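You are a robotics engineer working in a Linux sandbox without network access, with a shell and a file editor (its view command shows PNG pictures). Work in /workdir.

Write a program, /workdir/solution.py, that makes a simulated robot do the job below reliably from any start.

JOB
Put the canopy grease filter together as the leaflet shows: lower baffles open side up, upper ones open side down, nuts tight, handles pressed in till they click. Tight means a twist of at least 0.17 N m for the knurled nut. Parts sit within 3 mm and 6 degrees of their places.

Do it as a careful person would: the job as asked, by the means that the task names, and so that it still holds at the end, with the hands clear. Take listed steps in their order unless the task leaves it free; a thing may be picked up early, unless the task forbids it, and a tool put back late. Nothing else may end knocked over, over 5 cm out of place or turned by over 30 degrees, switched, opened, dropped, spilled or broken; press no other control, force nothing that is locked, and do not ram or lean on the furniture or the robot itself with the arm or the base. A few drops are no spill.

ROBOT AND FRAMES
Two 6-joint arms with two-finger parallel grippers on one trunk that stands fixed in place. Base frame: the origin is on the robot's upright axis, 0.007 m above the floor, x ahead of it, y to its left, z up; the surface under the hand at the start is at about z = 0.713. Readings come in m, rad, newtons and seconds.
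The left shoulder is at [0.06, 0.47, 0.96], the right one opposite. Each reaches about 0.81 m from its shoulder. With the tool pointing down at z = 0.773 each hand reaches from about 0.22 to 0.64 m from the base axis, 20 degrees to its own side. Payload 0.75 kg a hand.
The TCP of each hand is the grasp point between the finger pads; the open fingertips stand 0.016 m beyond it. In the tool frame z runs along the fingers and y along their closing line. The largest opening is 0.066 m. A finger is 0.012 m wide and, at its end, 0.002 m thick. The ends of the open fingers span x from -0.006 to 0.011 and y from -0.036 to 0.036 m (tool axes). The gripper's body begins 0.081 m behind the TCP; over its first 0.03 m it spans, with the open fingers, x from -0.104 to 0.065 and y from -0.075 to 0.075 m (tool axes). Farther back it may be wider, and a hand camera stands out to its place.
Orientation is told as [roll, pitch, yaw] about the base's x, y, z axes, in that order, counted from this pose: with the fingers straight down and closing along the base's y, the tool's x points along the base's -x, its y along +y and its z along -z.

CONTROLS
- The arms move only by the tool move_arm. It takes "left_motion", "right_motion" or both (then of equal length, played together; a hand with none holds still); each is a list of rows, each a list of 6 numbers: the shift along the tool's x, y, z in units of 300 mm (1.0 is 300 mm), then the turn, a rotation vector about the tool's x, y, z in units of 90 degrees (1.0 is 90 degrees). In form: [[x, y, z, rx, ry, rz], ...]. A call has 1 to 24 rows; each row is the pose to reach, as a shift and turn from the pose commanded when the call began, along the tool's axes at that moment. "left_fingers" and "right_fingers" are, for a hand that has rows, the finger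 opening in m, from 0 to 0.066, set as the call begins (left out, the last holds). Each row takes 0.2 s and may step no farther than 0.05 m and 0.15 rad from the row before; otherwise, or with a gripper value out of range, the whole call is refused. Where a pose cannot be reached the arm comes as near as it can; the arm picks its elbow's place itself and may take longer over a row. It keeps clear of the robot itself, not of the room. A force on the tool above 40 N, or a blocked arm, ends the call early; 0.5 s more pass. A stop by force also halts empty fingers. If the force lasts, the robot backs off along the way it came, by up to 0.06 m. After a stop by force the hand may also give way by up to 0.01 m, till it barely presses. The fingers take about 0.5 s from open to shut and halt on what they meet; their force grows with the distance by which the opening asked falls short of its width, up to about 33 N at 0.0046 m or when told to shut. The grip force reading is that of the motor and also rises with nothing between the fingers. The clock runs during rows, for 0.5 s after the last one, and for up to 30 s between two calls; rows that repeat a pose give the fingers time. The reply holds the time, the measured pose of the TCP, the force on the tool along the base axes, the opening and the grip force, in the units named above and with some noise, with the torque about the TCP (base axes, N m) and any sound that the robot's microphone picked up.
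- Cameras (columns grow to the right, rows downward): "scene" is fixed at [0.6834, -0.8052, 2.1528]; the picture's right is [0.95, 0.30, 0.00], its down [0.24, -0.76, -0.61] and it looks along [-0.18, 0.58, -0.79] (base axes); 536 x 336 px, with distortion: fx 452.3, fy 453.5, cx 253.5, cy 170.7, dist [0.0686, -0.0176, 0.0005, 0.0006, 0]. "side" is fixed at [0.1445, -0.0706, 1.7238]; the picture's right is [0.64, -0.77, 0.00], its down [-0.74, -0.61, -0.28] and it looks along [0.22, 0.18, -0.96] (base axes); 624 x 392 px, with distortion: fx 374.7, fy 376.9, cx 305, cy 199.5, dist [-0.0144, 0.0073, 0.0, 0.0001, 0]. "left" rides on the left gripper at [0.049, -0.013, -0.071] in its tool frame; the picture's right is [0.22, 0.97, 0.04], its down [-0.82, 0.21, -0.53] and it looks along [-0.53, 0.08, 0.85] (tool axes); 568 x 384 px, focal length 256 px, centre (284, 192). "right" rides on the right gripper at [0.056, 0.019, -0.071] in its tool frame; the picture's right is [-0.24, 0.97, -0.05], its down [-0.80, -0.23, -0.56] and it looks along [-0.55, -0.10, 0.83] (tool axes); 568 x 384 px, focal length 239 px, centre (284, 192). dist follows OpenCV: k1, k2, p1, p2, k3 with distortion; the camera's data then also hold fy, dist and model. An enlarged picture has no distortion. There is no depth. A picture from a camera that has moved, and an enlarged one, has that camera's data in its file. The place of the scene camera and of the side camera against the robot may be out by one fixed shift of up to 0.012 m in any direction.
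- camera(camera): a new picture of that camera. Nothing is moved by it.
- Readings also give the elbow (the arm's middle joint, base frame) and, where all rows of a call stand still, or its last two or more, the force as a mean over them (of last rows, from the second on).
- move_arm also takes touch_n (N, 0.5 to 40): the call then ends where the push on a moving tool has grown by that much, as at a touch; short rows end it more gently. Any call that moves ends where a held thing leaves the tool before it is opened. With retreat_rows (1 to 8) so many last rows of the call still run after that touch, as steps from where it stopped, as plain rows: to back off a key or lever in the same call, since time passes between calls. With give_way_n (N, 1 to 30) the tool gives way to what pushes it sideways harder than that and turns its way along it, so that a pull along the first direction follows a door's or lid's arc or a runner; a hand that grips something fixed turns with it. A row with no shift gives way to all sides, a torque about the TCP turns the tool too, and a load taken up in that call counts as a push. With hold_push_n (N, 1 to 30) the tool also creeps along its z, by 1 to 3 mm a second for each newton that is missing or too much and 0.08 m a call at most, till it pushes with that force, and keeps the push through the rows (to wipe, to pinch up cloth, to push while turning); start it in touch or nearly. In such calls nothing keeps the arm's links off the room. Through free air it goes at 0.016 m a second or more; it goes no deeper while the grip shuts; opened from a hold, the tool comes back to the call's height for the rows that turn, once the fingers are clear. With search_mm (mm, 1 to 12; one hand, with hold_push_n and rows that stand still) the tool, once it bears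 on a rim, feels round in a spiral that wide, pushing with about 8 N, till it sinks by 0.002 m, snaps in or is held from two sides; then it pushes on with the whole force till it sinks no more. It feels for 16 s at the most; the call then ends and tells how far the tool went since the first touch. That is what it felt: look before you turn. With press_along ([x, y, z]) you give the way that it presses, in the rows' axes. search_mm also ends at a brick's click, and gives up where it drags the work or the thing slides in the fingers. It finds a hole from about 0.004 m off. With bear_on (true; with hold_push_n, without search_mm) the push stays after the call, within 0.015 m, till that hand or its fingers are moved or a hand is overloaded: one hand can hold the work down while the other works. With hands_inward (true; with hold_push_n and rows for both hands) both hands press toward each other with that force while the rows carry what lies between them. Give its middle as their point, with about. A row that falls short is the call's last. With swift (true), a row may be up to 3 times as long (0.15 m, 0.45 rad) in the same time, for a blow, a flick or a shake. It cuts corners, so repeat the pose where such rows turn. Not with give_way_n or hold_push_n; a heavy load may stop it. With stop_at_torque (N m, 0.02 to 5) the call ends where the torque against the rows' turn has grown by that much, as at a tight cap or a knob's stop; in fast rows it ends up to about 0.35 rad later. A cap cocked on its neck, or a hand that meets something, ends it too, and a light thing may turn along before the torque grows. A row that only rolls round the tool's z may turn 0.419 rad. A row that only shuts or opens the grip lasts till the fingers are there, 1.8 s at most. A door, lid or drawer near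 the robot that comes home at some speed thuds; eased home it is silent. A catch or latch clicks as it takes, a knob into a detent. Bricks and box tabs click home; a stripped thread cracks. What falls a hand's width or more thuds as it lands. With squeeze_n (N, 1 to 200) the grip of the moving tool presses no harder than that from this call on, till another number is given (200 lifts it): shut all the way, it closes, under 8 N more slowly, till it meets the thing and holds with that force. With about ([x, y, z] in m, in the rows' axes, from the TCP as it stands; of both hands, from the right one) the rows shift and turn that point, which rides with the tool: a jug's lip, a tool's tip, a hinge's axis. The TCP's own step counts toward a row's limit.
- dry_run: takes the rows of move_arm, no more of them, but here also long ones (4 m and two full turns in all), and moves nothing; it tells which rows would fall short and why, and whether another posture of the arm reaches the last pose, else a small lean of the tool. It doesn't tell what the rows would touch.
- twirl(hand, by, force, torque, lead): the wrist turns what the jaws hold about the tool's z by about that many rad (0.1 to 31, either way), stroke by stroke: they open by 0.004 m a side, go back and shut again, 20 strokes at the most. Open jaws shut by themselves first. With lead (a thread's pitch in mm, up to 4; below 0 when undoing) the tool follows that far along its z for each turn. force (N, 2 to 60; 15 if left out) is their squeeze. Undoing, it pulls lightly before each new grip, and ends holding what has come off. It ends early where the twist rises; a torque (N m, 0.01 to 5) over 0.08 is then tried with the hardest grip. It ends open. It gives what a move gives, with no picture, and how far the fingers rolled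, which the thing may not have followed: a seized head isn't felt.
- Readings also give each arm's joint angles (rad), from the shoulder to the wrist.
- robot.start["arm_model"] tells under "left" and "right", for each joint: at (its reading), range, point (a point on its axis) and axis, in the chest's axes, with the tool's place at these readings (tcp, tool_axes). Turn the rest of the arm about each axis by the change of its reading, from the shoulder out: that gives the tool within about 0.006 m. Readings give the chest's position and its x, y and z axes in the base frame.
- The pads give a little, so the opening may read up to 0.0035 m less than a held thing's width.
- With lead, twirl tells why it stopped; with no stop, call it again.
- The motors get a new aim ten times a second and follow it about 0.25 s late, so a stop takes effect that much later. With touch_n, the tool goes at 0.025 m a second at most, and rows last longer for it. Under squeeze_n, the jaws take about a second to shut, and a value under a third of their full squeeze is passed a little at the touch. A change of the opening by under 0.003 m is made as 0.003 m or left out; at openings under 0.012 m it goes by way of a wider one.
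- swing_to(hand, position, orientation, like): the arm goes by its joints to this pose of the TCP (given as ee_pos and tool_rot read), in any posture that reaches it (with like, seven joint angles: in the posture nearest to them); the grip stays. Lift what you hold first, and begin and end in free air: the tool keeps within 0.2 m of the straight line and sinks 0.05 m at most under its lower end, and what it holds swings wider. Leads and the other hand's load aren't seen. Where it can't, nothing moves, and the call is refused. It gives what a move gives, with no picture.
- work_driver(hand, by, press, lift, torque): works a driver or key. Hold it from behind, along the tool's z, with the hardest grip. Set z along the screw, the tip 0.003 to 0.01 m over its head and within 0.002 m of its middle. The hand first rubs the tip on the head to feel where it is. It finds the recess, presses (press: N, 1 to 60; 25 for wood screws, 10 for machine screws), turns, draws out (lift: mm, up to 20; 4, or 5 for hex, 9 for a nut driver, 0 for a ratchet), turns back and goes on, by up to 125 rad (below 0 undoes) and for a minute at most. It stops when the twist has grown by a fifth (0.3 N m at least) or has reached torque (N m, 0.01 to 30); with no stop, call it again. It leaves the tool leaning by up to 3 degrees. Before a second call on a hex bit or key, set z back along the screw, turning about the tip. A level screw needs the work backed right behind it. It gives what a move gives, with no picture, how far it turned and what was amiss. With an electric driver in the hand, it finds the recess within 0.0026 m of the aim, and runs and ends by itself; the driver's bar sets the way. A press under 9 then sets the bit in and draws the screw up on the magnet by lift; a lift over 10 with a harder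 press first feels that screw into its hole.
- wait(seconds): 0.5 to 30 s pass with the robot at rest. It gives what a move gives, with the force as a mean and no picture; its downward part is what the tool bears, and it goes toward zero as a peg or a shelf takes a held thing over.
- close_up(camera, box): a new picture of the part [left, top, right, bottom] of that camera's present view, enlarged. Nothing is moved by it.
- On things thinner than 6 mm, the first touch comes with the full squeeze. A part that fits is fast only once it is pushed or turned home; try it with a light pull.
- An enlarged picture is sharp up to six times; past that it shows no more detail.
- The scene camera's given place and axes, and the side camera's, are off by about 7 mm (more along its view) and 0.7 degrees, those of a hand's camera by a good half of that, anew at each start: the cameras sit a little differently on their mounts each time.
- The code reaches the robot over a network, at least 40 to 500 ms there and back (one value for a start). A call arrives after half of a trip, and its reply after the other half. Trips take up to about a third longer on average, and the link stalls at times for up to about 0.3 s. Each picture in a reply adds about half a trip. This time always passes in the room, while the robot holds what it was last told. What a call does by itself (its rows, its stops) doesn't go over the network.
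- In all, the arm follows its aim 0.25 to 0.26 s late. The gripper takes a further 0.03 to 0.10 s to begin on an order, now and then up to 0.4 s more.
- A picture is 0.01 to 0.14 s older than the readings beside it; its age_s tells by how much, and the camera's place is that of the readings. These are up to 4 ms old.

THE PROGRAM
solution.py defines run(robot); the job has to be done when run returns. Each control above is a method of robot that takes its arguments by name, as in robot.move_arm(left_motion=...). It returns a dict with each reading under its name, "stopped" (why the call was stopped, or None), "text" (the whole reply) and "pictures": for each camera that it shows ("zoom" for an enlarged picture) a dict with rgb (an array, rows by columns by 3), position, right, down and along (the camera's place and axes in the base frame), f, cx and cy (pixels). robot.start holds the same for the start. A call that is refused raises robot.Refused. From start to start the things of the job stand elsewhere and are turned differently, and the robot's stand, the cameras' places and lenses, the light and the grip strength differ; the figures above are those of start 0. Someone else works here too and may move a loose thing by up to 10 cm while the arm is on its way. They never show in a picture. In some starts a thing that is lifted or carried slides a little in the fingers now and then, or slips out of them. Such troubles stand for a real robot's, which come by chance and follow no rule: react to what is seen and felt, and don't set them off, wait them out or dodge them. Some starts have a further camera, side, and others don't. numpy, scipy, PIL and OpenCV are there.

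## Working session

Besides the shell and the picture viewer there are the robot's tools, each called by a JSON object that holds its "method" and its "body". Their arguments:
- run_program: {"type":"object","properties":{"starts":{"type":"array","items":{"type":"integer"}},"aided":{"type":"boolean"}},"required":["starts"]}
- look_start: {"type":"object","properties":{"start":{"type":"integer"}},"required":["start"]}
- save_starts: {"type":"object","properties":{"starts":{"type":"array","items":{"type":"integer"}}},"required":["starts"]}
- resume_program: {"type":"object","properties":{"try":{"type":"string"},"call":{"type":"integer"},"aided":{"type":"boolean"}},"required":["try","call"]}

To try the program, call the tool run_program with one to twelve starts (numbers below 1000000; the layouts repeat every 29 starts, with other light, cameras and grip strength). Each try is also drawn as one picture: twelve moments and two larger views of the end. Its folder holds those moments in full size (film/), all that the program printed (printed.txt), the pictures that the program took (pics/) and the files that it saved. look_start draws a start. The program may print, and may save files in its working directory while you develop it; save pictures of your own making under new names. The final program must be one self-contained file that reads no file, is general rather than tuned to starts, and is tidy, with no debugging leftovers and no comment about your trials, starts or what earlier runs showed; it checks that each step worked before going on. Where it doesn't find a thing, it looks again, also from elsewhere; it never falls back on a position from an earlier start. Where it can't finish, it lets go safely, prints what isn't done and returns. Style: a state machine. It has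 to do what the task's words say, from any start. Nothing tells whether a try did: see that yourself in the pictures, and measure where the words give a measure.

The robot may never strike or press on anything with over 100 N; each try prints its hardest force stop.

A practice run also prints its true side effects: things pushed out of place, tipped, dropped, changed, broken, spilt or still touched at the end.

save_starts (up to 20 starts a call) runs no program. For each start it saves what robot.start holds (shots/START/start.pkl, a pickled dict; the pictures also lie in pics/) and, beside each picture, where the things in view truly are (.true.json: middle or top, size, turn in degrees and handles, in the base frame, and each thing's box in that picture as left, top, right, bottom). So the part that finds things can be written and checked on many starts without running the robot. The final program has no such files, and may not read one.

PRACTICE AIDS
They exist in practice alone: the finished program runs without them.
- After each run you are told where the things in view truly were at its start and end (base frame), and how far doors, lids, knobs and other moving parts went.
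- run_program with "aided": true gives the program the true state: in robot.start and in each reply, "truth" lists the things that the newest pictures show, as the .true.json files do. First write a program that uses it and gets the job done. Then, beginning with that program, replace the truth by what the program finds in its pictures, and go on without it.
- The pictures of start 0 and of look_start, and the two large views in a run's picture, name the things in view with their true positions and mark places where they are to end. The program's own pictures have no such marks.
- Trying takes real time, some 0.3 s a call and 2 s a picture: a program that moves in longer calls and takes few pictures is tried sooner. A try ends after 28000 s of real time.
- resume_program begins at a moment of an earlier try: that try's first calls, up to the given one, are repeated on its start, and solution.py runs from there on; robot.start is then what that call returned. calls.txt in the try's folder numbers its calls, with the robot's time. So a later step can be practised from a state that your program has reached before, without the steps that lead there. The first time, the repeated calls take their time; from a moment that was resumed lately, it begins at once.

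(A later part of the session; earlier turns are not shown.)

```bash
cd /workdir && cat src/55_table.py
```

```text
WORK_LOW, WORK_HIGH, ROUGH_LEVEL = np.array([0.15, -0.47]), np.array([0.8, 0.72]), 0.72
KIT = {"comb": 2, "block": 1, "handle": 2, "strip": 2, "baffle": 9, "nut": 4}
LEAST_LIKENESS = {"comb": 0.5, "block": 0.5, "handle": 0.45, "strip": 0.58, "baffle": 0.6, "nut": 0.64}
STANCES = {"baffle": [np.eye(4), UPSIDE_DOWN],
           "handle": [pose([0, 0, 10 * MM]), pose([0, 0, 5 * MM], rot_x(np.pi / 2)),
                      pose([0, 0, 11 * MM], rot_x(np.pi / 2))]}


def fallen_stances(kind):
    """The ways in which a part may lie on other things."""
    length = 2 * SHAPES[kind].high[0] / MM
    rolls = (0, 30, -30, 60, -60, 90, -90, 150, -150, 180)[:6 if kind in ("strip", "block") else None]
    return [resting(kind, rot_y(np.arctan2(rise, length)) @ rot_x(roll * DEG), low * MM) for roll in rolls
            for low in range(0, 50, 7) for rise in (0, 7, 14, 22, 30, 40, 52, 66) if low + rise / 2 < 50]


class Table:
    """What lies where: the frame, the loose parts, and the fitted parts with their seats in the frame."""

    def __init__(self, frame):
        self.frame, self.level, self.parts, self.fitted = frame, frame.pose[2, 3], [], {}
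        self.wall = pose([0, 0.59, 0])
        self.leaflet = pose([0.58, 0.2, 0], rot_z(-np.pi / 2))
        self.area = None

    @property
    def assembly(self):
        return [self.frame, *self.fitted]

    @property
    def bodies(self):
        return self.assembly + self.parts

    def of_kind(self, kind):
        return [part for part in self.parts if part.kind == kind]

    def missing(self, kind):
        return KIT[kind] - sum(body.kind == kind for body in self.bodies)

    def set_frame(self, place):
        self.frame.pose = pose([*place[:2, 3], self.level], rot_z(heading(place)))
        for part, seat in self.fitted.items():
            part.pose = self.frame.pose @ seat

    def beside_frame(self, points):
        """How far points lie beside the frame, seen from above; below zero over it."""
        return (np.abs(apply(inv(self.frame.pose), points)) - self.frame.shape.high)[..., :2].max(-1)

    def way_round(self, start, end):
        """The corners by which to go round the frame instead of over it."""
        corners = apply(self.frame.pose, np.array([(-1, -1, 0), (1, -1, 0), (1, 1, 0), (-1, 1, 0)]) * (self.frame.shape.high + 0.025))
        ways = [list(way) for count in range(4) for way in itertools.permutations(corners, count)]

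        def cost(way):
            points = np.linspace([start, *way], [*way, end], 30)
            risk = 1 + 8 * (self.beside_frame(points) < 0.012).mean(0)
            return (risk * norm((points[-1] - points[0])[:, :2])).sum()

        return min(ways, key=cost)

    def overlaps(self, body, others, least=6 * MM):
        return any(min(other.distance(body.core).min(), 1 if other is self.frame else body.distance(other.core).min())
                   < (MM if "handle" in (body.kind, other.kind) else least) for other in others)

    def lies_flat(self, part):
        return abs(part.bottom - self.level) < 3 * MM and np.abs(part.pose[2, :3]).max() > 0.9995

    def near(self, body):
        """The bodies that may hide some of this one."""
        return [other for other in self.bodies if other is not body and other.distance(body.core).min() < 45 * MM]

    def try_out(self, views, body, doubt, tries=0):
        """Fits a body that may lie about there; tells how like it the best views look."""
        best, others = best_views(views, body), self.near(body)
        if len(best) < min(len(views), 2):
            return 0
        shown, unknown = [tinted(view, body.kind) for view in best], Unknown(body, doubt, body.middle)
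        if tries:
            unknown.move(hunt(shown, [body], unknown, others, tries)[0])
        fit(shown, [body], [unknown], others, (3, 2, 1.2) if doubt[0, 0] > MM ** 2 else (2, 1.2), 6.0)
        return likeness(best, body, others)

    def lying(self, kind, evidence, views):
        """Parts of a kind that may lie as they were laid out, and how like them the views look."""
        bodies = [Body(kind, place) for stance in STANCES.get(kind, [np.eye(4)])
                  for _, place in evidence.matches(Body(kind, raised(stance, self.level)), 3 * self.missing(kind) + 8)]
        play = (3, [10, 5, 5]) if kind == "handle" else ([3, 3, 0.6], [0.2, 0.2, 2])
        return [(self.try_out(views, body, spread(*play, body.pose[:3, :3])), body, 6 * MM) for body in bodies
                if not self.overlaps(body, self.bodies) and (self.area is None or self.room(body.core).min() > -10 * MM)]

    def fallen(self, kind, evidence, views):
        """The same for parts that may lie anyhow."""
        matches = [match for stance in fallen_stances(kind) for match in evidence.matches(Body(kind, raised(stance, self.level)), 2)]
        bodies = []
        for merit, place in sorted(matches, key=lambda match: -match[0]):
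            body = Body(kind, place)
            body.merit = merit  #dev
            if (merit > 0.2 and len(bodies) < 24 and self.room(body.middle) > 0
                    and sum(norm(body.middle - other.middle) < 10 * MM for other in bodies) < 8):
                bodies.append(body)
        found = [(self.try_out(views, body, spread(3, [10, 5, 5], body.pose[:3, :3])) - 0.03, body, MM) for body in bodies]
        return [item for item in found if not self.overlaps(item[1], self.assembly, MM)]

    def yellow_spots(self, views, low, high):
        """The places, on the table or on things, where a nut may lie by its colour."""
        points = np.concatenate([grid(low, high, self.level + height * MM, 3 * MM) for height in range(9, 60, 8)])
        support = np.minimum(points[:, 2] - self.level, self.distance(points - 8 * MM * UP, room=False))
        points = points[(self.room(points) > 7 * MM) & (support < 10 * MM)]
        merits = yellowness(views, points, [body for body in self.bodies if body.kind == "nut"])
        for _ in range(2 * self.missing("nut") + 3):
            if merits.max(initial=0) > 0.02:
                spot = points[merits.argmax()]
                DEV['merit'] = merits.max()  #dev
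                near = norm((points - spot) * [1, 1, 0.6]) < 17 * MM
                yield np.average(points, 0, merits ** 2 * near * (points[:, 2] == spot[2]))
                merits[near] = 0

    def nuts(self, views, low, high):
        """Nuts in all the ways in which they may lie at yellow spots, and how like them the views look."""
        found = []
        for spot in self.yellow_spots(views, low, high):
            lying = spot[2] < self.level + 20 * MM
            leaning = self.distance(spot[None], room=False)[0] < 14 * MM
            for tilt in range(0, 181, 30):
                for rotation in rot_z(np.arange(0, 360, 30 if tilt % 180 else 360) * DEG) @ rot_x(tilt * DEG):
                    body = Body("nut", pose([*spot[:2], self.level]) @ resting("nut", rotation))
                    aloft = Body("nut", shifted(body.pose, spot - body.middle))
                    body.merit = aloft.merit = DEV['merit']  #dev
                    if lying and tilt % 90 == 0:
                        found.append((self.try_out(views, body, spread([3, 3, 1], [0.3, 0.3, 12]), 300), body, MM))
                    if leaning:
                        found.append((self.try_out(views, aloft, spread(3, 10)) - 0.1, aloft, MM))
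        return found

    def find(self, views, low, high, anyhow=False, guesses=(), caution=0.0):
        """Adds the parts still missing that the views show between these corners, or as guessed."""
        @functools.cache
        def evidence(tint):
            shown = [tinted(view, tint) for view in views]
            return Evidence([unexplained(view, self.bodies) for view in shown] if anyhow and not tint else shown, low, high, self.level)

        for kind in filter(self.missing, KIT):
            found = [(self.try_out(views, body, spread([0.3, 0.3, 1], [0.5, 0.7, 0.15], body.pose[:3, :3])), body, MM) for body in map(copy.copy, guesses) if body.kind == kind]
            if found: print('guesses', np.array([f[0] for f in found]))  #dev
            edges = evidence(kind if kind == "handle" else None)
            found += self.lying(kind, edges, views)
            if anyhow:
                found += self.nuts(views, low, high) if kind == "nut" else self.fallen(kind, edges, views)
            if kind == "nut":
                found = [(share + 0.11 * (not nut.upright), nut, least) for share, nut, least in found
                         if share > 0.5 and yellowness(best_views(views, nut), nut.middle[None], ())[0] > 0.04]
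            DEV['found'] = found  #dev
            out, missing = [], self.missing(kind)  #dev
            for share, body, least in sorted(found, key=lambda item: -item[0]):
                if not self.overlaps(body, self.parts, least): out.append('%.2f' % share + ('/%.2f' % body.merit if hasattr(body, 'merit') else ''))  #dev
                if share > LEAST_LIKENESS[kind] + caution and self.missing(kind) and not self.overlaps(body, self.parts, least):
                    self.parts.append(body)
                    if anyhow: print('found', kind, (body.middle - self.level * UP) / MM, round(heading(body.pose) / DEG), body.pose[2, :3])  #dev
            print(kind, *out[:missing], '|', *out[missing:missing + 1])  #dev

    def confirm(self, part, views):
        """Refines where a part lies; tells whether it is there at all."""
        before, others = part.pose, self.near(part)
        doubt = spread([2.5, 2.5, 0.6], [0.3, 0.3, 1.5]) if self.lies_flat(part) else spread([2, 2, 1], [1, 0.5, 2], part.pose[:3, :3])
        locate([tinted(view, part.kind) for view in views], [part], Unknown(part, doubt, part.middle), others, 500)
        share = likeness(views, part, others)
        if len(views) == 1 or share < .6: print('confirm', part.kind, round(share, 2), step_between(before, part.pose) / SC)  #dev
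        if share < 0.45:
            part.pose = before
        return share >= 0.45

    def follow_frame(self, views):
        """Finds the frame anew, if the views show it."""
        best = best_views(views, self.frame, 4)
        if not best or coverage(best, self.frame.skin).mean() < 0.7:
            return
        results, places = [], [self.frame.pose]
        for place in places:
            self.set_frame(place)
            share, _ = locate(best, self.assembly, Unknown(self.assembly, spread([6, 6, 0.5], [0.1, 0.1, 3])), self.parts)
            results.append((share, self.frame.pose))
            if share < 0.45 and len(places) == 1:
                matches = Evidence(views, WORK_LOW, WORK_HIGH, self.level).matches(Body("frame", pose(self.level * UP)), 4)
                places += [place for _, place in matches]
        share, place = max(results, key=lambda result: result[0])
        print('follow', round(share, 2), step_between(places[0], place) / SC)  #dev
        self.set_frame(place if share > 0.4 else places[0])

    def update(self, views, low, high, guesses, caution=0.0):
        """Drops the parts that the views no longer show at their places, and seeks all that are missing."""
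        self.follow_frame(views)
        for part in list(self.parts):
            if coverage(views, part.core).min() > 0.6 and not self.confirm(part, best_views(views, part)):
                self.parts.remove(part)
        self.find(views, low, high, True, guesses, caution)

    def check_face(self, views, baffle):
        """Corrects which way up a baffle lies, by all views of it so far; tells how sure that is."""
        if abs(baffle.pose[2, 2]) < 0.9:
            return 9
        for view in best_views(views, baffle, 10):
            baffle.reliefs[view.pose.tobytes()] = relief(view, baffle, self.near(baffle))
        votes = sum(np.clip((value - 0.1) / 0.06, -1.5, 1) for value in baffle.reliefs.values() if value is not None)
        if votes and (votes > 0) != baffle.upright:
            print('flip', baffle.middle, np.array([v for v in baffle.reliefs.values() if v]))  #dev
            baffle.pose = baffle.pose @ UPSIDE_DOWN
            doubt = spread([6, 1, 0.5], [0.2, 0.2, 0.5], baffle.pose[:3, :3])
            locate(best_views(views, baffle), [baffle], Unknown(baffle, doubt), self.near(baffle))
        return abs(votes)

    def shows_collar(self, view, nut):
        """Whether a close view shows a collar on top of this nut."""
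        turned = Body("nut", flipped(nut) if nut.upright else nut.pose)
        locate([view], [turned], Unknown(turned, spread([1.5, 1.5, 1], 0.3), turned.middle), tries=500)
        outline = Outline(view, turned, gap=2.0)
        support = outline.support()[np.abs(norm(outline.local[:, :2]) - COLLAR * MM) < MM]
        return support.sum() > 0.5 * len(support)

    def find_bounds(self, views):
        """Finds the foot of the wall on the left and that of the leaflet behind the parts."""
        corners = np.concatenate([body.corners for body in self.bodies])
        line = Body("line", pose(self.level * UP), Shape([box((-205, 205), (0, 0.3), (0, 0.3))], spacing=4 * MM))

        def foot(low, high, way, play):
            for _, place in Evidence(views, low, high, self.level).matches(line, 40):
                turned = wrap(heading(place) - way, np.pi)
                place = pose(place[:3, 3], rot_z(way + turned))
                x, y, _ = apply(inv(place), corners).T
                if abs(turned) < play and -0.12 < y[np.abs(x) < 0.17].max(initial=-1) < 6 * MM:
                    yield place

        x, y, _ = self.frame.pose[:3, 3]
        self.wall = next(foot((0.15, corners[:, 1].max() - 0.05), (0.9, 0.9), 0, 0.35), pose([0, corners[:, 1].max(), 0]))
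        across = heading(self.wall) - np.pi / 2
        self.leaflet = next((place for place in foot((x + 0.12, -0.15), (0.9, 0.6), across, 0.07) if abs(place[1, 3] - y) < 0.13),
                            pose([corners[np.abs(corners[:, 1] - y) < 0.17, 0].max(), y, 0], rot_z(across)))
        corners = np.r_[corners, apply(self.leaflet, [(-0.35, -0.005, 0), (0.35, -0.005, 0)])]
        self.area = cv2.convexHull(np.float32(corners[:, :2]))[:, 0]
        print("bounds", [(v[:2, 3], round(heading(v) / DEG)) for v in (self.wall, self.leaflet)])  #dev

    def inside(self, point):
        """How far a point lies within the part of the table on which the kit was laid out."""
        return cv2.pointPolygonTest(self.area, tuple(point[:2].tolist()), True)

    def room(self, points):
        """How far points stay from the wall, the leaning leaflet and the robot's own base plate."""
        wall = -apply(inv(self.wall), points)[..., 1]
        local = apply(inv(self.leaflet), points)
        leaflet = np.maximum(np.abs(local[..., 0]) - 0.22, 0.6 * (points[..., 2] - self.level) - 0.8 * local[..., 1])
        plate = np.maximum(points[..., 0] - 0.175, points[..., 2] - 0.86)
        return np.minimum(np.minimum(wall, leaflet), plate)

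    def distance(self, points, ignore=(), room=True):
        """How far points stay from the room and all things in it, up to 25 mm."""
        result = np.minimum(self.room(points) + (not room), 25 * MM)
        x, y, z = np.moveaxis(points, -1, 0)
        for body in self.bodies:
            if body not in ignore:
                low, high = body.corners.min(0) - 25 * MM, body.corners.max(0) + 25 * MM
                near = (z < high[2]) & (y > low[1]) & (y < high[1]) & (x > low[0]) & (x < high[0])
                if near.any():
                    result[near] = np.minimum(result[near], body.distance(points[near]))
        return result

    def clearance(self, places, opening, ignore=()):
        """How much room a hand has at each of these poses; it needs more, the farther from its fingertips."""
        points = carried(places, HULL + opening * HULL_OPENING)
        above_table = np.where(HULL_OPENING[:, 1] == 0, points[..., 2] - self.level, 1)
        return (np.minimum(self.distance(points, ignore), above_table) - 0.04 * (TIP[2] - HULL[:, 2])).min(-1)

    def free_spots(self, part, up, count=40000):
        """Poses at which the part, with this direction of it upright, would lie clear of all else; and by how much."""
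        cell, low = 2 * MM, self.area.min(0) - 0.2
        free = np.zeros(((np.ptp(self.area, axis=0) + 0.4) / cell).astype(int)[::-1], np.uint8)
        cv2.fillConvexPoly(free, np.int32((self.area - low) / cell), 1)
        for body in self.bodies:
            if body is not part and body not in part.riders:
                cv2.fillConvexPoly(free, cv2.convexHull(np.int32((body.corners[:, :2] - low) / cell)), 0)
        lying = Body(part.kind, resting(part.kind, righting(up)))
        spots = np.c_[RANDOM.uniform(self.area.min(0), self.area.max(0), (count, 2)), np.full(count, self.level)]
        places = pose(spots, rot_z(RANDOM.uniform(-np.pi, np.pi, count)))
        distances = cv2.distanceTransform(free, cv2.DIST_L2, 3) * cell
        for points in (lying.corners, np.r_[lying.skin, lying.core]):
            column, row = np.moveaxis((carried(places, points)[..., :2] - low) / cell, -1, 0).astype(int)
            room = distances[row, column].min(1)
            places, room = places[room > 5 * MM], room[room > 5 * MM]
        return places @ lying.pose, room
```

```bash
cd /workdir && cat src/60_arm.py src/70_survey.py
```

```text
# ---------------------------------------------------------------------------
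# The arms. Poses are those of the true tool: the joint readings corrected by
# offsets that are found from pictures at the start.
# ---------------------------------------------------------------------------

UPPER_ARM, ELBOW_SET, FOREARM, HAND = np.hypot(0.3, 0.06), np.arctan2(0.06, 0.3), 0.3, 0.1997
FLANGE = np.array([[0, 0, 1.0], [0, 1, 0], [-1, 0, 0]])
DOWN = np.diag([-1.0, 1.0, -1.0])
TIP = np.array([3.5, 0, 16]) * MM
JOINT_LOW = np.array([-2.0, -1.2, 0.36, -2.0, 0.15, -2.98])
JOINT_HIGH = np.array([2.0, 1.23, 2.9, 2.0, 2.15, 2.98])
WIDE_OPEN = 66 * MM
BEARING = 9


class Trouble(Exception):
    """A step did not work; the state machine decides how to go on."""


class Rethink(Trouble):
    """A closer look has shown that the plan doesn't fit; nothing has been touched."""


def hand_points():
    """Points on the surface of the shut hand, and for each the way it goes as the fingers open."""
    points = []
    for z in (16, 13, 9, 4, -2, -9, -17, -26, -37, -50, -65):
        x0, x1, inner, outer = (np.interp(-z, -np.array(FINGER)[:, 0], column) for column in np.array(FINGER).T[1:])
        section = [(x, outer) for x in np.linspace(x0, x1, 3 if z > 5 else 5)] + [(x0, inner), (x1, inner)] * (z < 10)
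        points += [(x, side * y, z, side) for x, y in section for side in SIDES]
    points += [(x, y, -81, 0) for x in (-45, -20, 5, 30) for y in (-75, -50, 50, 75)]
    points += [(x, y, z, 0) for y in (-25, 0, 25) for x, z in ((-60, -81), (-82, -83), (-104, -85), (-125, -135))]
    points += [(x, y, z, 0) for y in (-35, 0, 35) for x, z in ((40, -72), (68, -60), (75, -90))]
    points += [(x, side * y, z, 0) for side in SIDES for x in (-45, 32) for y, z in ((75, -111), (50, -215))]
    points = np.array(points)
    return points[:, :3] * MM, np.outer(points[:, 3], [0, 0.5, 0])


HULL, HULL_OPENING = hand_points()


class Arm:
    def __init__(self, robot, name):
        self.robot, self.name = robot, name
        self.shoulder = np.array([0.06, 0.47 if name == "left" else -0.47, 0.96])
        self.offsets, self.sounds = np.zeros(6), []
        self.load = self.grasp = None
        self.read(robot.start)
        self.rebase()
        self.lens = View(robot.start["pictures"][name])
        self.lens.pose = self.told_mount = self.mount = inv(self.pose) @ self.lens.pose
        self.masks = {}

    def forward(self, joints):
        waist, shoulder, elbow, a, b, c = np.transpose(joints)
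        rotation = rot_z(waist) @ rot_y(shoulder + elbow - np.pi / 2)
        wrist = (self.shoulder + UPPER_ARM * (rot_z(waist) @ rot_y(shoulder + ELBOW_SET))[..., 2]
                 + FOREARM * rotation[..., 0])
        rotation = rotation @ rot_x(a) @ rot_y(b) @ rot_x(c) @ FLANGE
        return pose(wrist + HAND * rotation[..., 2], rotation)

    def inverse(self, places):
        """Joint angles for one pose or many; beyond reach the arm is stretched toward it."""
        wrist = places[..., :3, 3] - HAND * places[..., :3, 2] - self.shoulder
        waist = np.arctan2(wrist[..., 1], wrist[..., 0])
        span = np.clip(norm(wrist), 0.05, UPPER_ARM + FOREARM - 1e-9)
        shoulder = (np.arctan2(norm(wrist[..., :2]), wrist[..., 2]) - ELBOW_SET
                    - np.arccos((UPPER_ARM ** 2 + span ** 2 - FOREARM ** 2) / (2 * UPPER_ARM * span)))
        elbow = ELBOW_SET + np.arccos((span ** 2 - UPPER_ARM ** 2 - FOREARM ** 2) / (2 * UPPER_ARM * FOREARM))
        m = (rot_z(waist) @ rot_y(shoulder + elbow - np.pi / 2)).swapaxes(-1, -2) @ places[..., :3, :3] @ FLANGE.T
        return np.stack([waist, shoulder, elbow, np.arctan2(m[..., 1, 0], -m[..., 2, 0]),
                         np.arccos(np.clip(m[..., 0, 0], -1, 1)), np.arctan2(m[..., 0, 1], m[..., 0, 2])], -1)

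    def leeway(self, places):
        """How far (rad) the joint nearest to its limit stays from it; below zero out of reach."""
        joints = self.inverse(places)
        return np.minimum(joints - JOINT_LOW, JOINT_HIGH - joints).min(-1)

    def jacobian(self, joints):
        here = self.forward(joints)
        return np.array([step_between(here, self.forward(joints + 1e-4 * axis)) for axis in np.eye(6)]).T / 1e-4

    def read(self, reply):
        rotation = Rotation.from_euler("xyz", reply[self.name + "_tool_rot"]).as_matrix() @ DOWN
        self.note(pose(reply[self.name + "_ee_pos"], rotation))
        self.opening = reply[self.name + "_grip_width"]
        self.push, self.twist = reply[self.name + "_ft_force"][2], reply[self.name + "_wrist_torque"][2]
        self.sounds += [str(reply["heard"])] if reply.get("heard") else []
        self.reply = reply  #dev

    def note(self, told):
        self.readings = self.inverse(told)
        if self.load:
            self.load.move_to(self.pose @ inv(self.grasp))

    @property
    def joints(self):
        return self.readings + self.offsets

    @property
    def pose(self):
        return self.forward(self.joints)

    @property
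    def tip(self):
        return apply(self.pose, TIP)

    def line(self, start, end, pace):
        """Joint angles row by row: the tool goes straight, turns as its joints allow, and keeps a load level."""
        first, last = self.forward(start), self.forward(end)
        points = apply(inv(self.grasp), self.load.shape.corners) if self.load else [TIP]
        count = int(norm(apply(last, points) - apply(first, points)).max() / pace) + 1
        for _ in range(3):
            share = np.linspace(0, 1, count + 1)[:, None]
            even = start + share * (end - start)
            rotations = self.forward(even)[:, :3, :3]
            if self.load:
                up = unit(first[2, :3] + share * (last[2, :3] - first[2, :3]))
                rotations = righting((rotations @ up[..., None])[..., 0]) @ rotations
            path = self.inverse(pose(first[:3, 3] + share * (last[:3, 3] - first[:3, 3]), rotations))
            path = np.clip(even + wrap(path - even), np.minimum(JOINT_LOW, start), np.maximum(JOINT_HIGH, start))
            steepest = norm(turn_vector(rotations[1:] @ rotations[:-1].swapaxes(1, 2))).max() / 0.13
            if steepest < 1:
                break
            count = int(count * steepest) + 1
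        return list(path[1:])

    def path(self, targets, pace=0.04):
        path = [self.sought + self.offsets]
        for target in targets:
            path += self.line(path[-1], np.clip(self.inverse(target), JOINT_LOW, JOINT_HIGH), pace)
        return path

    def slack(self, joints):
        """How far each joint sags, and how far to either side of that friction holds it."""
        reach = norm((self.forward(joints)[:3, 3] - self.shoulder)[:2])
        return np.array([[0, 64 * reach - 16, 0, 0, 0, 0], [2.5, 3 + 33 * reach, 5, 2.5, 2.5, 3]]) / 1000

    def aim(self, joints):
        """The pose to command so that the joints come to rest at these angles."""
        sag, play = self.slack(joints)
        return self.forward(joints - self.offsets - sag + self.trend * play)

    def rebase(self):
        """Takes note that the commanded pose is the measured one, as it is after a stop."""
        sag, play = self.slack(self.joints)
        self.sought, self.trend = self.readings, np.clip(sag / play, -1, 1)

    def send(self, steps, **options):
        """Makes one call; tells why it was stopped, if it was."""
        rows = (np.array(steps) / np.repeat([0.3, np.pi / 2], 3)).tolist()
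        reply = self.robot.move_arm(**{self.name + "_motion": rows}, **options)
        self.read(reply)
        if reply["stopped"]:
            self.rebase()
            if "left the tool" in reply["stopped"] and self.load:
                kind, self.load = self.load.kind, None
                raise Trouble(f"the {kind} has slipped out of the fingers")
        return reply["stopped"]

    def move(self, *targets, pace=0.04, rest=0, fingers=None, **options):
        """Goes through the poses in straight lines, by so many metres a row."""
        path = self.path(targets, pace)
        path += path[-1:] * rest
        aims = [self.aim(path[0])]
        for before, joints in zip(path, path[1:]):
            self.trend = np.clip(self.trend + (joints - before) / 0.0015, -1, 1)
            step = step_between(aims[-1], self.aim(joints))
            count = int(max(norm(step[:3]) / 0.049, norm(step[3:]) / 0.148)) + 1
            aims += [stepped(aims[-1], step * (k + 1) / count) for k in range(count)]
        if fingers is not None:
            options[self.name + "_fingers"] = float(np.clip(fingers, 0, WIDE_OPEN))
        for k in range(0, len(aims) - 1, 24):
            stopped = self.send([step_between(np.eye(4), inv(aims[k]) @ aim) for aim in aims[k + 1:k + 25]], **options)
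            if stopped:
                raise Trouble(f"the {self.name} arm {stopped}")
        self.sought = path[-1] - self.offsets

    def roll(self, angle, pace=0.4, **options):
        """Turns the tool about its own axis, by so many rad a row; tells whether that was stopped."""
        calls = int(abs(angle) / pace / 24) + 1
        step = angle / calls * np.eye(6)[5]
        for _ in range(calls):
            self.sought = self.sought + step
            if self.send(np.linspace(0, step, int(abs(step[5]) / pace) + 2)[1:], **options):
                return True
        return False

    def rise(self, height, way=UP, **options):
        target = shifted(self.pose, height * way)
        self.move(target, pace=0.01, rest=1, **options)
        self.settle(target, (8, 5), tries=3)

    def miss(self, target, points):
        """By how much the worst of some points of the tool is off: sideways, and in height."""
        error = apply(self.pose, points) - apply(target, points)
        return np.array([norm(error[:, :2]).max(), abs(error[:, 2].mean())])

    def catch_up(self, gain):
        """Lets the next move make up for this share of what the joints are off by."""
        self.sought = self.sought + gain * (self.readings - self.sought)

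    def settle(self, target, within, points=(TIP,), tries=6):
        """Corrects till the points are within so many mm of their places, sideways and in height."""
        for attempt in range(tries):
            DEV['settle'] = (attempt, self.miss(target, points) / MM)  #dev
            if (self.miss(target, points) < np.multiply(within, MM) * (1 + 0.1 * attempt)).all() or self.push > BEARING:
                return
            self.catch_up(max(0.85 / (1 + 0.6 * attempt), 0.35))
            self.move(target, rest=1)

    def dipped(self, places, depth):
        """The poses so much lower by a turn of the shoulder alone, which bears down without skidding."""
        joints = self.inverse(places)
        joints[..., 1] += depth / norm((places[..., :3, 3] - self.shoulder)[..., :2])
        return self.forward(joints)

    def touch_down(self, place, depth):
        """Comes down exactly onto this pose, and bears on it as if to go so much deeper."""
        shoulder = np.arange(6) == 1
        for gain, shoulder_gain in ((0.8, 0), (0.5, 0), (0.35, 1)):
            self.move(self.dipped(place, -5.5 * MM), pace=0.006, rest=1)
            DEV['settle'] = (self.readings - self.sought) * 1000  #dev
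            self.catch_up(np.where(shoulder, shoulder_gain, gain))
        self.move(self.dipped(place, depth), pace=0.003, rest=1)

    def unmasked(self, view, opening):
        """The pixels of one of this hand's views that the fingers leave free."""
        key = (round(opening / MM), view.focal, *view.centre, self.mount.round(3).tobytes())
        if key not in self.masks:
            grid = np.stack(np.meshgrid(*[np.arange(1.5, n, 4) for n in view.size]), -1)
            rays = np.c_[((grid - view.centre) / view.focal).reshape(-1, 2), np.ones(grid.size // 2)]
            hidden = finger_shape(opening, FINGER).hides(apply(self.mount, 0.3 * rays), self.mount[:3, 3])
            hidden = cv2.resize(np.float32(hidden.reshape(grid.shape[:2])), tuple(view.size))
            self.masks = dict([*self.masks.items()][-10:])
            self.masks[key] = cv2.erode(np.uint8(hidden < 0.2), np.ones((5, 5), np.uint8))
        return self.masks[key]

    def look(self, point=None, zoom=1.0):
        """A new picture from this hand's camera, enlarged round a point."""
        middle = self.lens.size / 2 if point is None else self.lens.project(
            apply(self.told_mount @ inv(self.pose @ self.mount), point))
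        view = close_up(self.robot, self.name, self.lens.size, middle, zoom)
        self.note(view.pose @ inv(self.told_mount))
        view.pose, view.free = self.pose @ self.mount, self.unmasked(view, self.opening)
        view.arm, view.readings = self, self.readings
        return view

    def find_mount(self):
        """Finds where the camera sits from its picture of the open fingers; tells whether that worked."""
        views = [self.look(), self.look(self.tip, 2.0)]
        fingers = [Body("fingers", np.eye(4), finger_shape(self.opening, FINGER[:2]))]
        for view in views:
            view.pose, view.free = self.told_mount, np.ones_like(view.free)
        share, _ = locate(views, fingers, Unknown(views, spread(6, 0.35)), tries=6000, keep=3)
        if share < 0.66:
            print(self.name, "mount", share)  #dev
            return False
        self.mount = views[0].pose
        self.lens.free = self.unmasked(self.lens, WIDE_OPEN)
        return True


def close_up(robot, camera, size, middle, zoom):
    half = size / zoom / 2
    middle = np.clip(middle, half, size - half)
    corners = [int(round(x)) for x in (*(middle - half), *(middle + half))]
    return View(robot.close_up(camera=camera, box=corners)["pictures"]["zoom"])


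class Calibration:
    """Kalman filter over the frame's pose, both arms' joint offsets and their cameras' mounts."""

    def __init__(self, arms, frame):
        self.arms, self.frame = arms, frame
        joints = np.diag((np.array([0.7, 0.7, 0.7, 2.5, 1.5, 3.0]) * DEG) ** 2)
        self.covariance = block_diag(spread([15, 15, 10], [0.02, 0.02, 2]), *[joints, spread(0.3, 0.3)] * 2)

    def take_in(self, view):
        """Learns from one hand camera's view of the frame, if that shows it well."""
        arm = view.arm
        tool = arm.forward(view.readings + arm.offsets)
        view.pose = tool @ arm.mount
        first = 6 + 12 * self.arms.index(arm)
        slopes = np.zeros((6, 30))
        slopes[:, :6] = -lever(tool[:3, 3] - self.frame.pose[:3, 3])
        slopes[:, first:first + 6] = arm.jacobian(view.readings + arm.offsets)
        slopes[:, first + 6:first + 12] = np.kron(np.eye(2), tool[:3, :3]) @ lever(-TIP)
        unknown = Unknown(view, slopes @ self.covariance @ slopes.T + spread(0.6, 0.2), tool[:3, 3])
        share, count = locate([view], [self.frame], unknown)
        if share < .65: print(arm.name, "cal", round(share, 2), count, unknown.total / SC)  #dev
        if share < 0.55 or count < 200:
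            return False
        gain = self.covariance @ slopes.T @ np.linalg.inv(unknown.prior)
        self.covariance = self.covariance - gain @ (unknown.prior - unknown.covariance) @ gain.T
        steps = (gain @ unknown.total).reshape(5, 6)
        self.frame.pose = stepped(self.frame.pose, steps[0])
        for arm, offsets, mount in zip(self.arms, steps[1::2], steps[2::2]):
            arm.offsets = arm.offsets + offsets
            arm.mount = stepped(pose(TIP), mount) @ pose(-TIP) @ arm.mount
        return True


# ---------------------------------------------------------------------------
# Looking round with the hand cameras.
# ---------------------------------------------------------------------------

def grid(low, high, level, spacing):
    x, y = np.meshgrid(*[np.arange(a + spacing / 2, b, spacing) for a, b in zip(low, high)])
    return np.c_[x.ravel(), y.ravel(), np.full(x.size, level)]


class Surveyor:
    def __init__(self, robot):
        self.robot = robot
        self.left, self.right = self.arms = Arm(robot, "left"), Arm(robot, "right")
        self.table = Table(Body("frame", pose([0.4, 0.1, ROUGH_LEVEL])))
        self.views, self.misses = [], []
        DEV['bodies'] = lambda: self.table.bodies  #dev

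    def park(self, arm):
        place = pose(arm.shoulder + [0.26, 0, 0.04], DOWN)
        if norm(step_between(arm.pose, place)[:3]) > 0.03:
            arm.move(*self.route(arm, place))

    def route(self, arm, place):
        """Poses that lead up, over everything and down to this one, with the load kept low."""
        table, load = self.table, [arm.load, *arm.load.riders] if arm.load else []
        skin = np.concatenate([[TIP], *(apply(inv(arm.pose), part.skin) for part in load)])
        highest = max(body.corners[:, 2].max() for body in table.bodies if body not in load)
        options = []
        for attempt in range(-3 if load else 0, 40):
            height = highest + 15 * MM + 11 * MM * min(attempt, 0)
            start, end = (raised(p, max(0, height - apply(p, skin)[:, 2].min())) for p in (arm.pose, place))
            middle = arm.forward(np.array(arm.path([start, end])[len(arm.path([start])):]))
            detour = RANDOM.normal(size=3) * (0.02 + 0.002 * attempt)
            via = [shifted(middle[len(middle) * k // 3], [*detour[:2], abs(detour[2]) / 2]) for k in (1, 2) if attempt > 0]
            if load and arm.load.kind == "nut" and table.fitted and attempt <= 0:
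                corners = table.way_round(start[:3, 3], end[:3, 3])
                via = [pose([*corner[:2], start[2, 3]], middle[len(middle) * (k + 1) // (len(corners) + 1), :3, :3])
                       for k, corner in enumerate(corners)]
            places = arm.forward(np.array(arm.path([start, *via, end], 0.015)[len(arm.path([start], 0.015)) - 1:]))
            points = carried(places, skin)
            room = np.minimum(table.distance(points, load), points[..., 2] - table.level).min(1)
            room = np.minimum(room, table.clearance(places, arm.opening, load))
            options.append((room.min(), [start, *via, end, place]))
            if room.min() > (13 * MM if attempt < 0 else min(10 * MM, room[0] - MM, room[-1] - MM)):
                return options[-1][1]
        print('route', round(max(o[0] for o in options) / MM), room[[0, -1]] / MM)  #dev
        return max(options, key=lambda option: option[0])[1]

    def look_at(self, points, weights=1.0, arms=None, roll=None, lean=None, heights=(0.11, 0.22), earlier=()):
        """Takes a picture from the safe pose that shows the points best, and otherwise than the earlier views."""
        options, count = [], 900
        for arm in arms or self.arms:
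            places = np.tile(np.eye(4), (count, 1, 1))
            spots = RANDOM.choice(points, count, p=None if np.isscalar(weights) else weights / weights.sum())
            places[:, :3, 3] = spots + RANDOM.uniform(-0.17, 0.17, (count, 3))
            places[:, 2, 3] = self.table.level + RANDOM.uniform(*heights, count)
            rolls = RANDOM.uniform(-2.8, 2.8, count) if roll is None else RANDOM.normal(roll, 0.15, count)
            scatter = RANDOM.normal(size=(count, 3)) * [0.22, 0.22, 0]
            outward = np.angle((places[:, :3, 3] - arm.shoulder) @ [1, 1j, 0])
            places[:, :3, :3] = (Rotation.from_rotvec(np.outer(outward, UP))
                                 * Rotation.from_rotvec(scatter + (0 if lean is None else lean))
                                 * Rotation.from_rotvec(np.outer(rolls, UP))).as_matrix() @ DOWN
            safe = arm.leeway(places) > 0.1
            safe[safe] = self.table.room(carried(places[safe], HULL + WIDE_OPEN * HULL_OPENING)).min(1) > 0.03
            safe[safe] = self.table.clearance(places[safe], WIDE_OPEN) > 0.015
            if not safe.any():
                continue
            places, cameras = places[safe], places[safe] @ arm.mount
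            seen = arm.lens.shows(arm.lens.project(apply(arm.told_mount, carried(np.linalg.inv(cameras), points))), 10)
            worth = (seen * weights * sharpness(cameras[:, None], arm.lens.focal, points)).sum(1)
            worth *= 1 - 0.05 * np.abs(arm.inverse(places) - arm.joints).max(1) - 0.6 * (lean is not None) * norm(scatter[safe])
            for view in earlier:
                worth *= 1 - 0.4 * np.exp(-(norm(cameras[:, :3, 3] - view.pose[:3, 3]) / 0.1) ** 2)
            options.append((worth.max(), arm, places[worth.argmax()]))
        if not options:
            raise Trouble("no hand can see that place")
        _, arm, place = max(options, key=lambda option: option[0])
        self.travel(arm, place, fingers=WIDE_OPEN)
        return arm.look()

    def travel(self, arm, place, **options):
        self.park(self.right if arm is self.left else self.left)
        arm.move(*self.route(arm, place), rest=1, **options)

    def find_frame(self):
        """Finds the frame roughly, in the scene camera's picture or else in a hand camera's."""
        for arm in self.arms[::-1]:
            self.park(arm)
        frame, scene = self.table.frame, View(self.robot.start["pictures"]["scene"])
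        for attempt in range(10):
            spot = frame.pose[:3, 3] + RANDOM.normal(size=3) * [0.03, 0.1, 0] * (attempt > 0)
            if attempt % 3:
                view = self.look_at(grid(spot[:2] - 0.15, spot[:2] + 0.15, ROUGH_LEVEL, 0.06), heights=(0.18, 0.26))
            else:
                zoom = norm(spot - scene.pose[:3, 3]) / scene.focal / (1.7 * MM)
                view = close_up(self.robot, "scene", scene.size, scene.project(spot), max(zoom, 1))
            for _, place in Evidence([view], WORK_LOW, WORK_HIGH, ROUGH_LEVEL).matches(Body("frame", pose(ROUGH_LEVEL * UP)), 4):
                body = Body("frame", place)
                share, count = locate([view], [body], Unknown(body, spread(12, [2, 2, 3])))
                print("frame", attempt, round(share, 2), count)  #dev
                if share > 0.52 and count > 200:
                    frame.pose = pose(view.on_level(view.project(body.pose[:3, 3]), ROUGH_LEVEL),
                                      rot_z(wrap(heading(body.pose), np.pi)))
                    return
        raise Trouble("the frame is not in sight")

    def calibrate(self):
        """Finds each camera's mount and each arm's joint offsets from views of the frame."""
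        frame, views = self.table.frame, []
        calibration = Calibration(self.arms, frame)
        rim = np.array([(x, y, 20) for x in (-90, 90) for y in (-130, -45, 45, 130)]) * MM
        postures = [(0, 0, 0), (-1, 0.3, -0.1), (-1.8, -0.2, -0.3), (-0.4, -0.3, -0.4), (0.8, 0.3, -0.3), (1.8, -0.2, 0)]
        for arm in self.arms:
            mounted, good = False, 0
            for roll, *lean in postures * 3:
                view = self.look_at(apply(frame.pose, rim), arms=[arm], roll=roll, lean=np.r_[lean, 0], heights=(0.11, 0.17))
                if not mounted:
                    mounted = arm.find_mount()
                    view.free = arm.unmasked(view, arm.opening)
                if mounted and calibration.take_in(view):
                    views.append(view)
                    good += 1
                    if good == len(postures):
                        break
            if good < 4:
                raise Trouble(f"the {arm.name} hand's camera could not be calibrated")
        calibration = Calibration(self.arms, frame)
        for view in views:
            calibration.take_in(view)
        for view in views:
            view.pose = view.arm.forward(view.readings + view.arm.offsets) @ view.arm.mount
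        self.table.level, self.views = frame.pose[2, 3], views
        print('offsets', self.left.offsets / DEG, self.right.offsets / DEG, frame.pose[:3, 3] / MM)  #dev

    def sweep(self, views, points, arms, most, times=1):
        """Adds views till the points have been seen well, or no more of them can be."""
        for _ in range(most):
            cover = coverage(views, points)
            if (cover < times).mean() < 0.03:
                break
            views.append(self.look_at(points, np.exp(-1.5 * cover), arms, earlier=views))

    def check_faces(self, views):
        """Makes sure which way up the loose baffles lie, from more views if that doesn't tally with the leaflet."""
        table = self.table
        for attempt in range(4):
            unsure = [baffle for baffle in table.of_kind("baffle") if not table.check_face(views, baffle)]
            if attempt == 3 or sum(body.kind == "baffle" and body.upright for body in table.bodies) == len(STEPS[0].seats):
                return
            views += [self.look_at(baffle.core, earlier=views) for baffle in unsure or table.of_kind("baffle")]

    def survey(self):
        """Looks over the table till the whole kit is found."""
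        table = self.table
        points = grid(WORK_LOW + 0.04, WORK_HIGH - [0.08, 0.04], table.level, 0.035)
        self.sweep(self.views, points[points[:, 1] < 0], [self.right], 7)
        self.sweep(self.views, points[points[:, 1] > 0], [self.left], 7)
        for attempt in range(6):
            table.find(self.views, WORK_LOW, WORK_HIGH, anyhow=attempt > 2)
            if not any(map(table.missing, KIT)):
                break
            self.sweep(self.views, points[table.room(points) > 0], self.arms, 4, 2 + attempt)
        table.find_bounds(self.views)
        self.check_faces(self.views)
```

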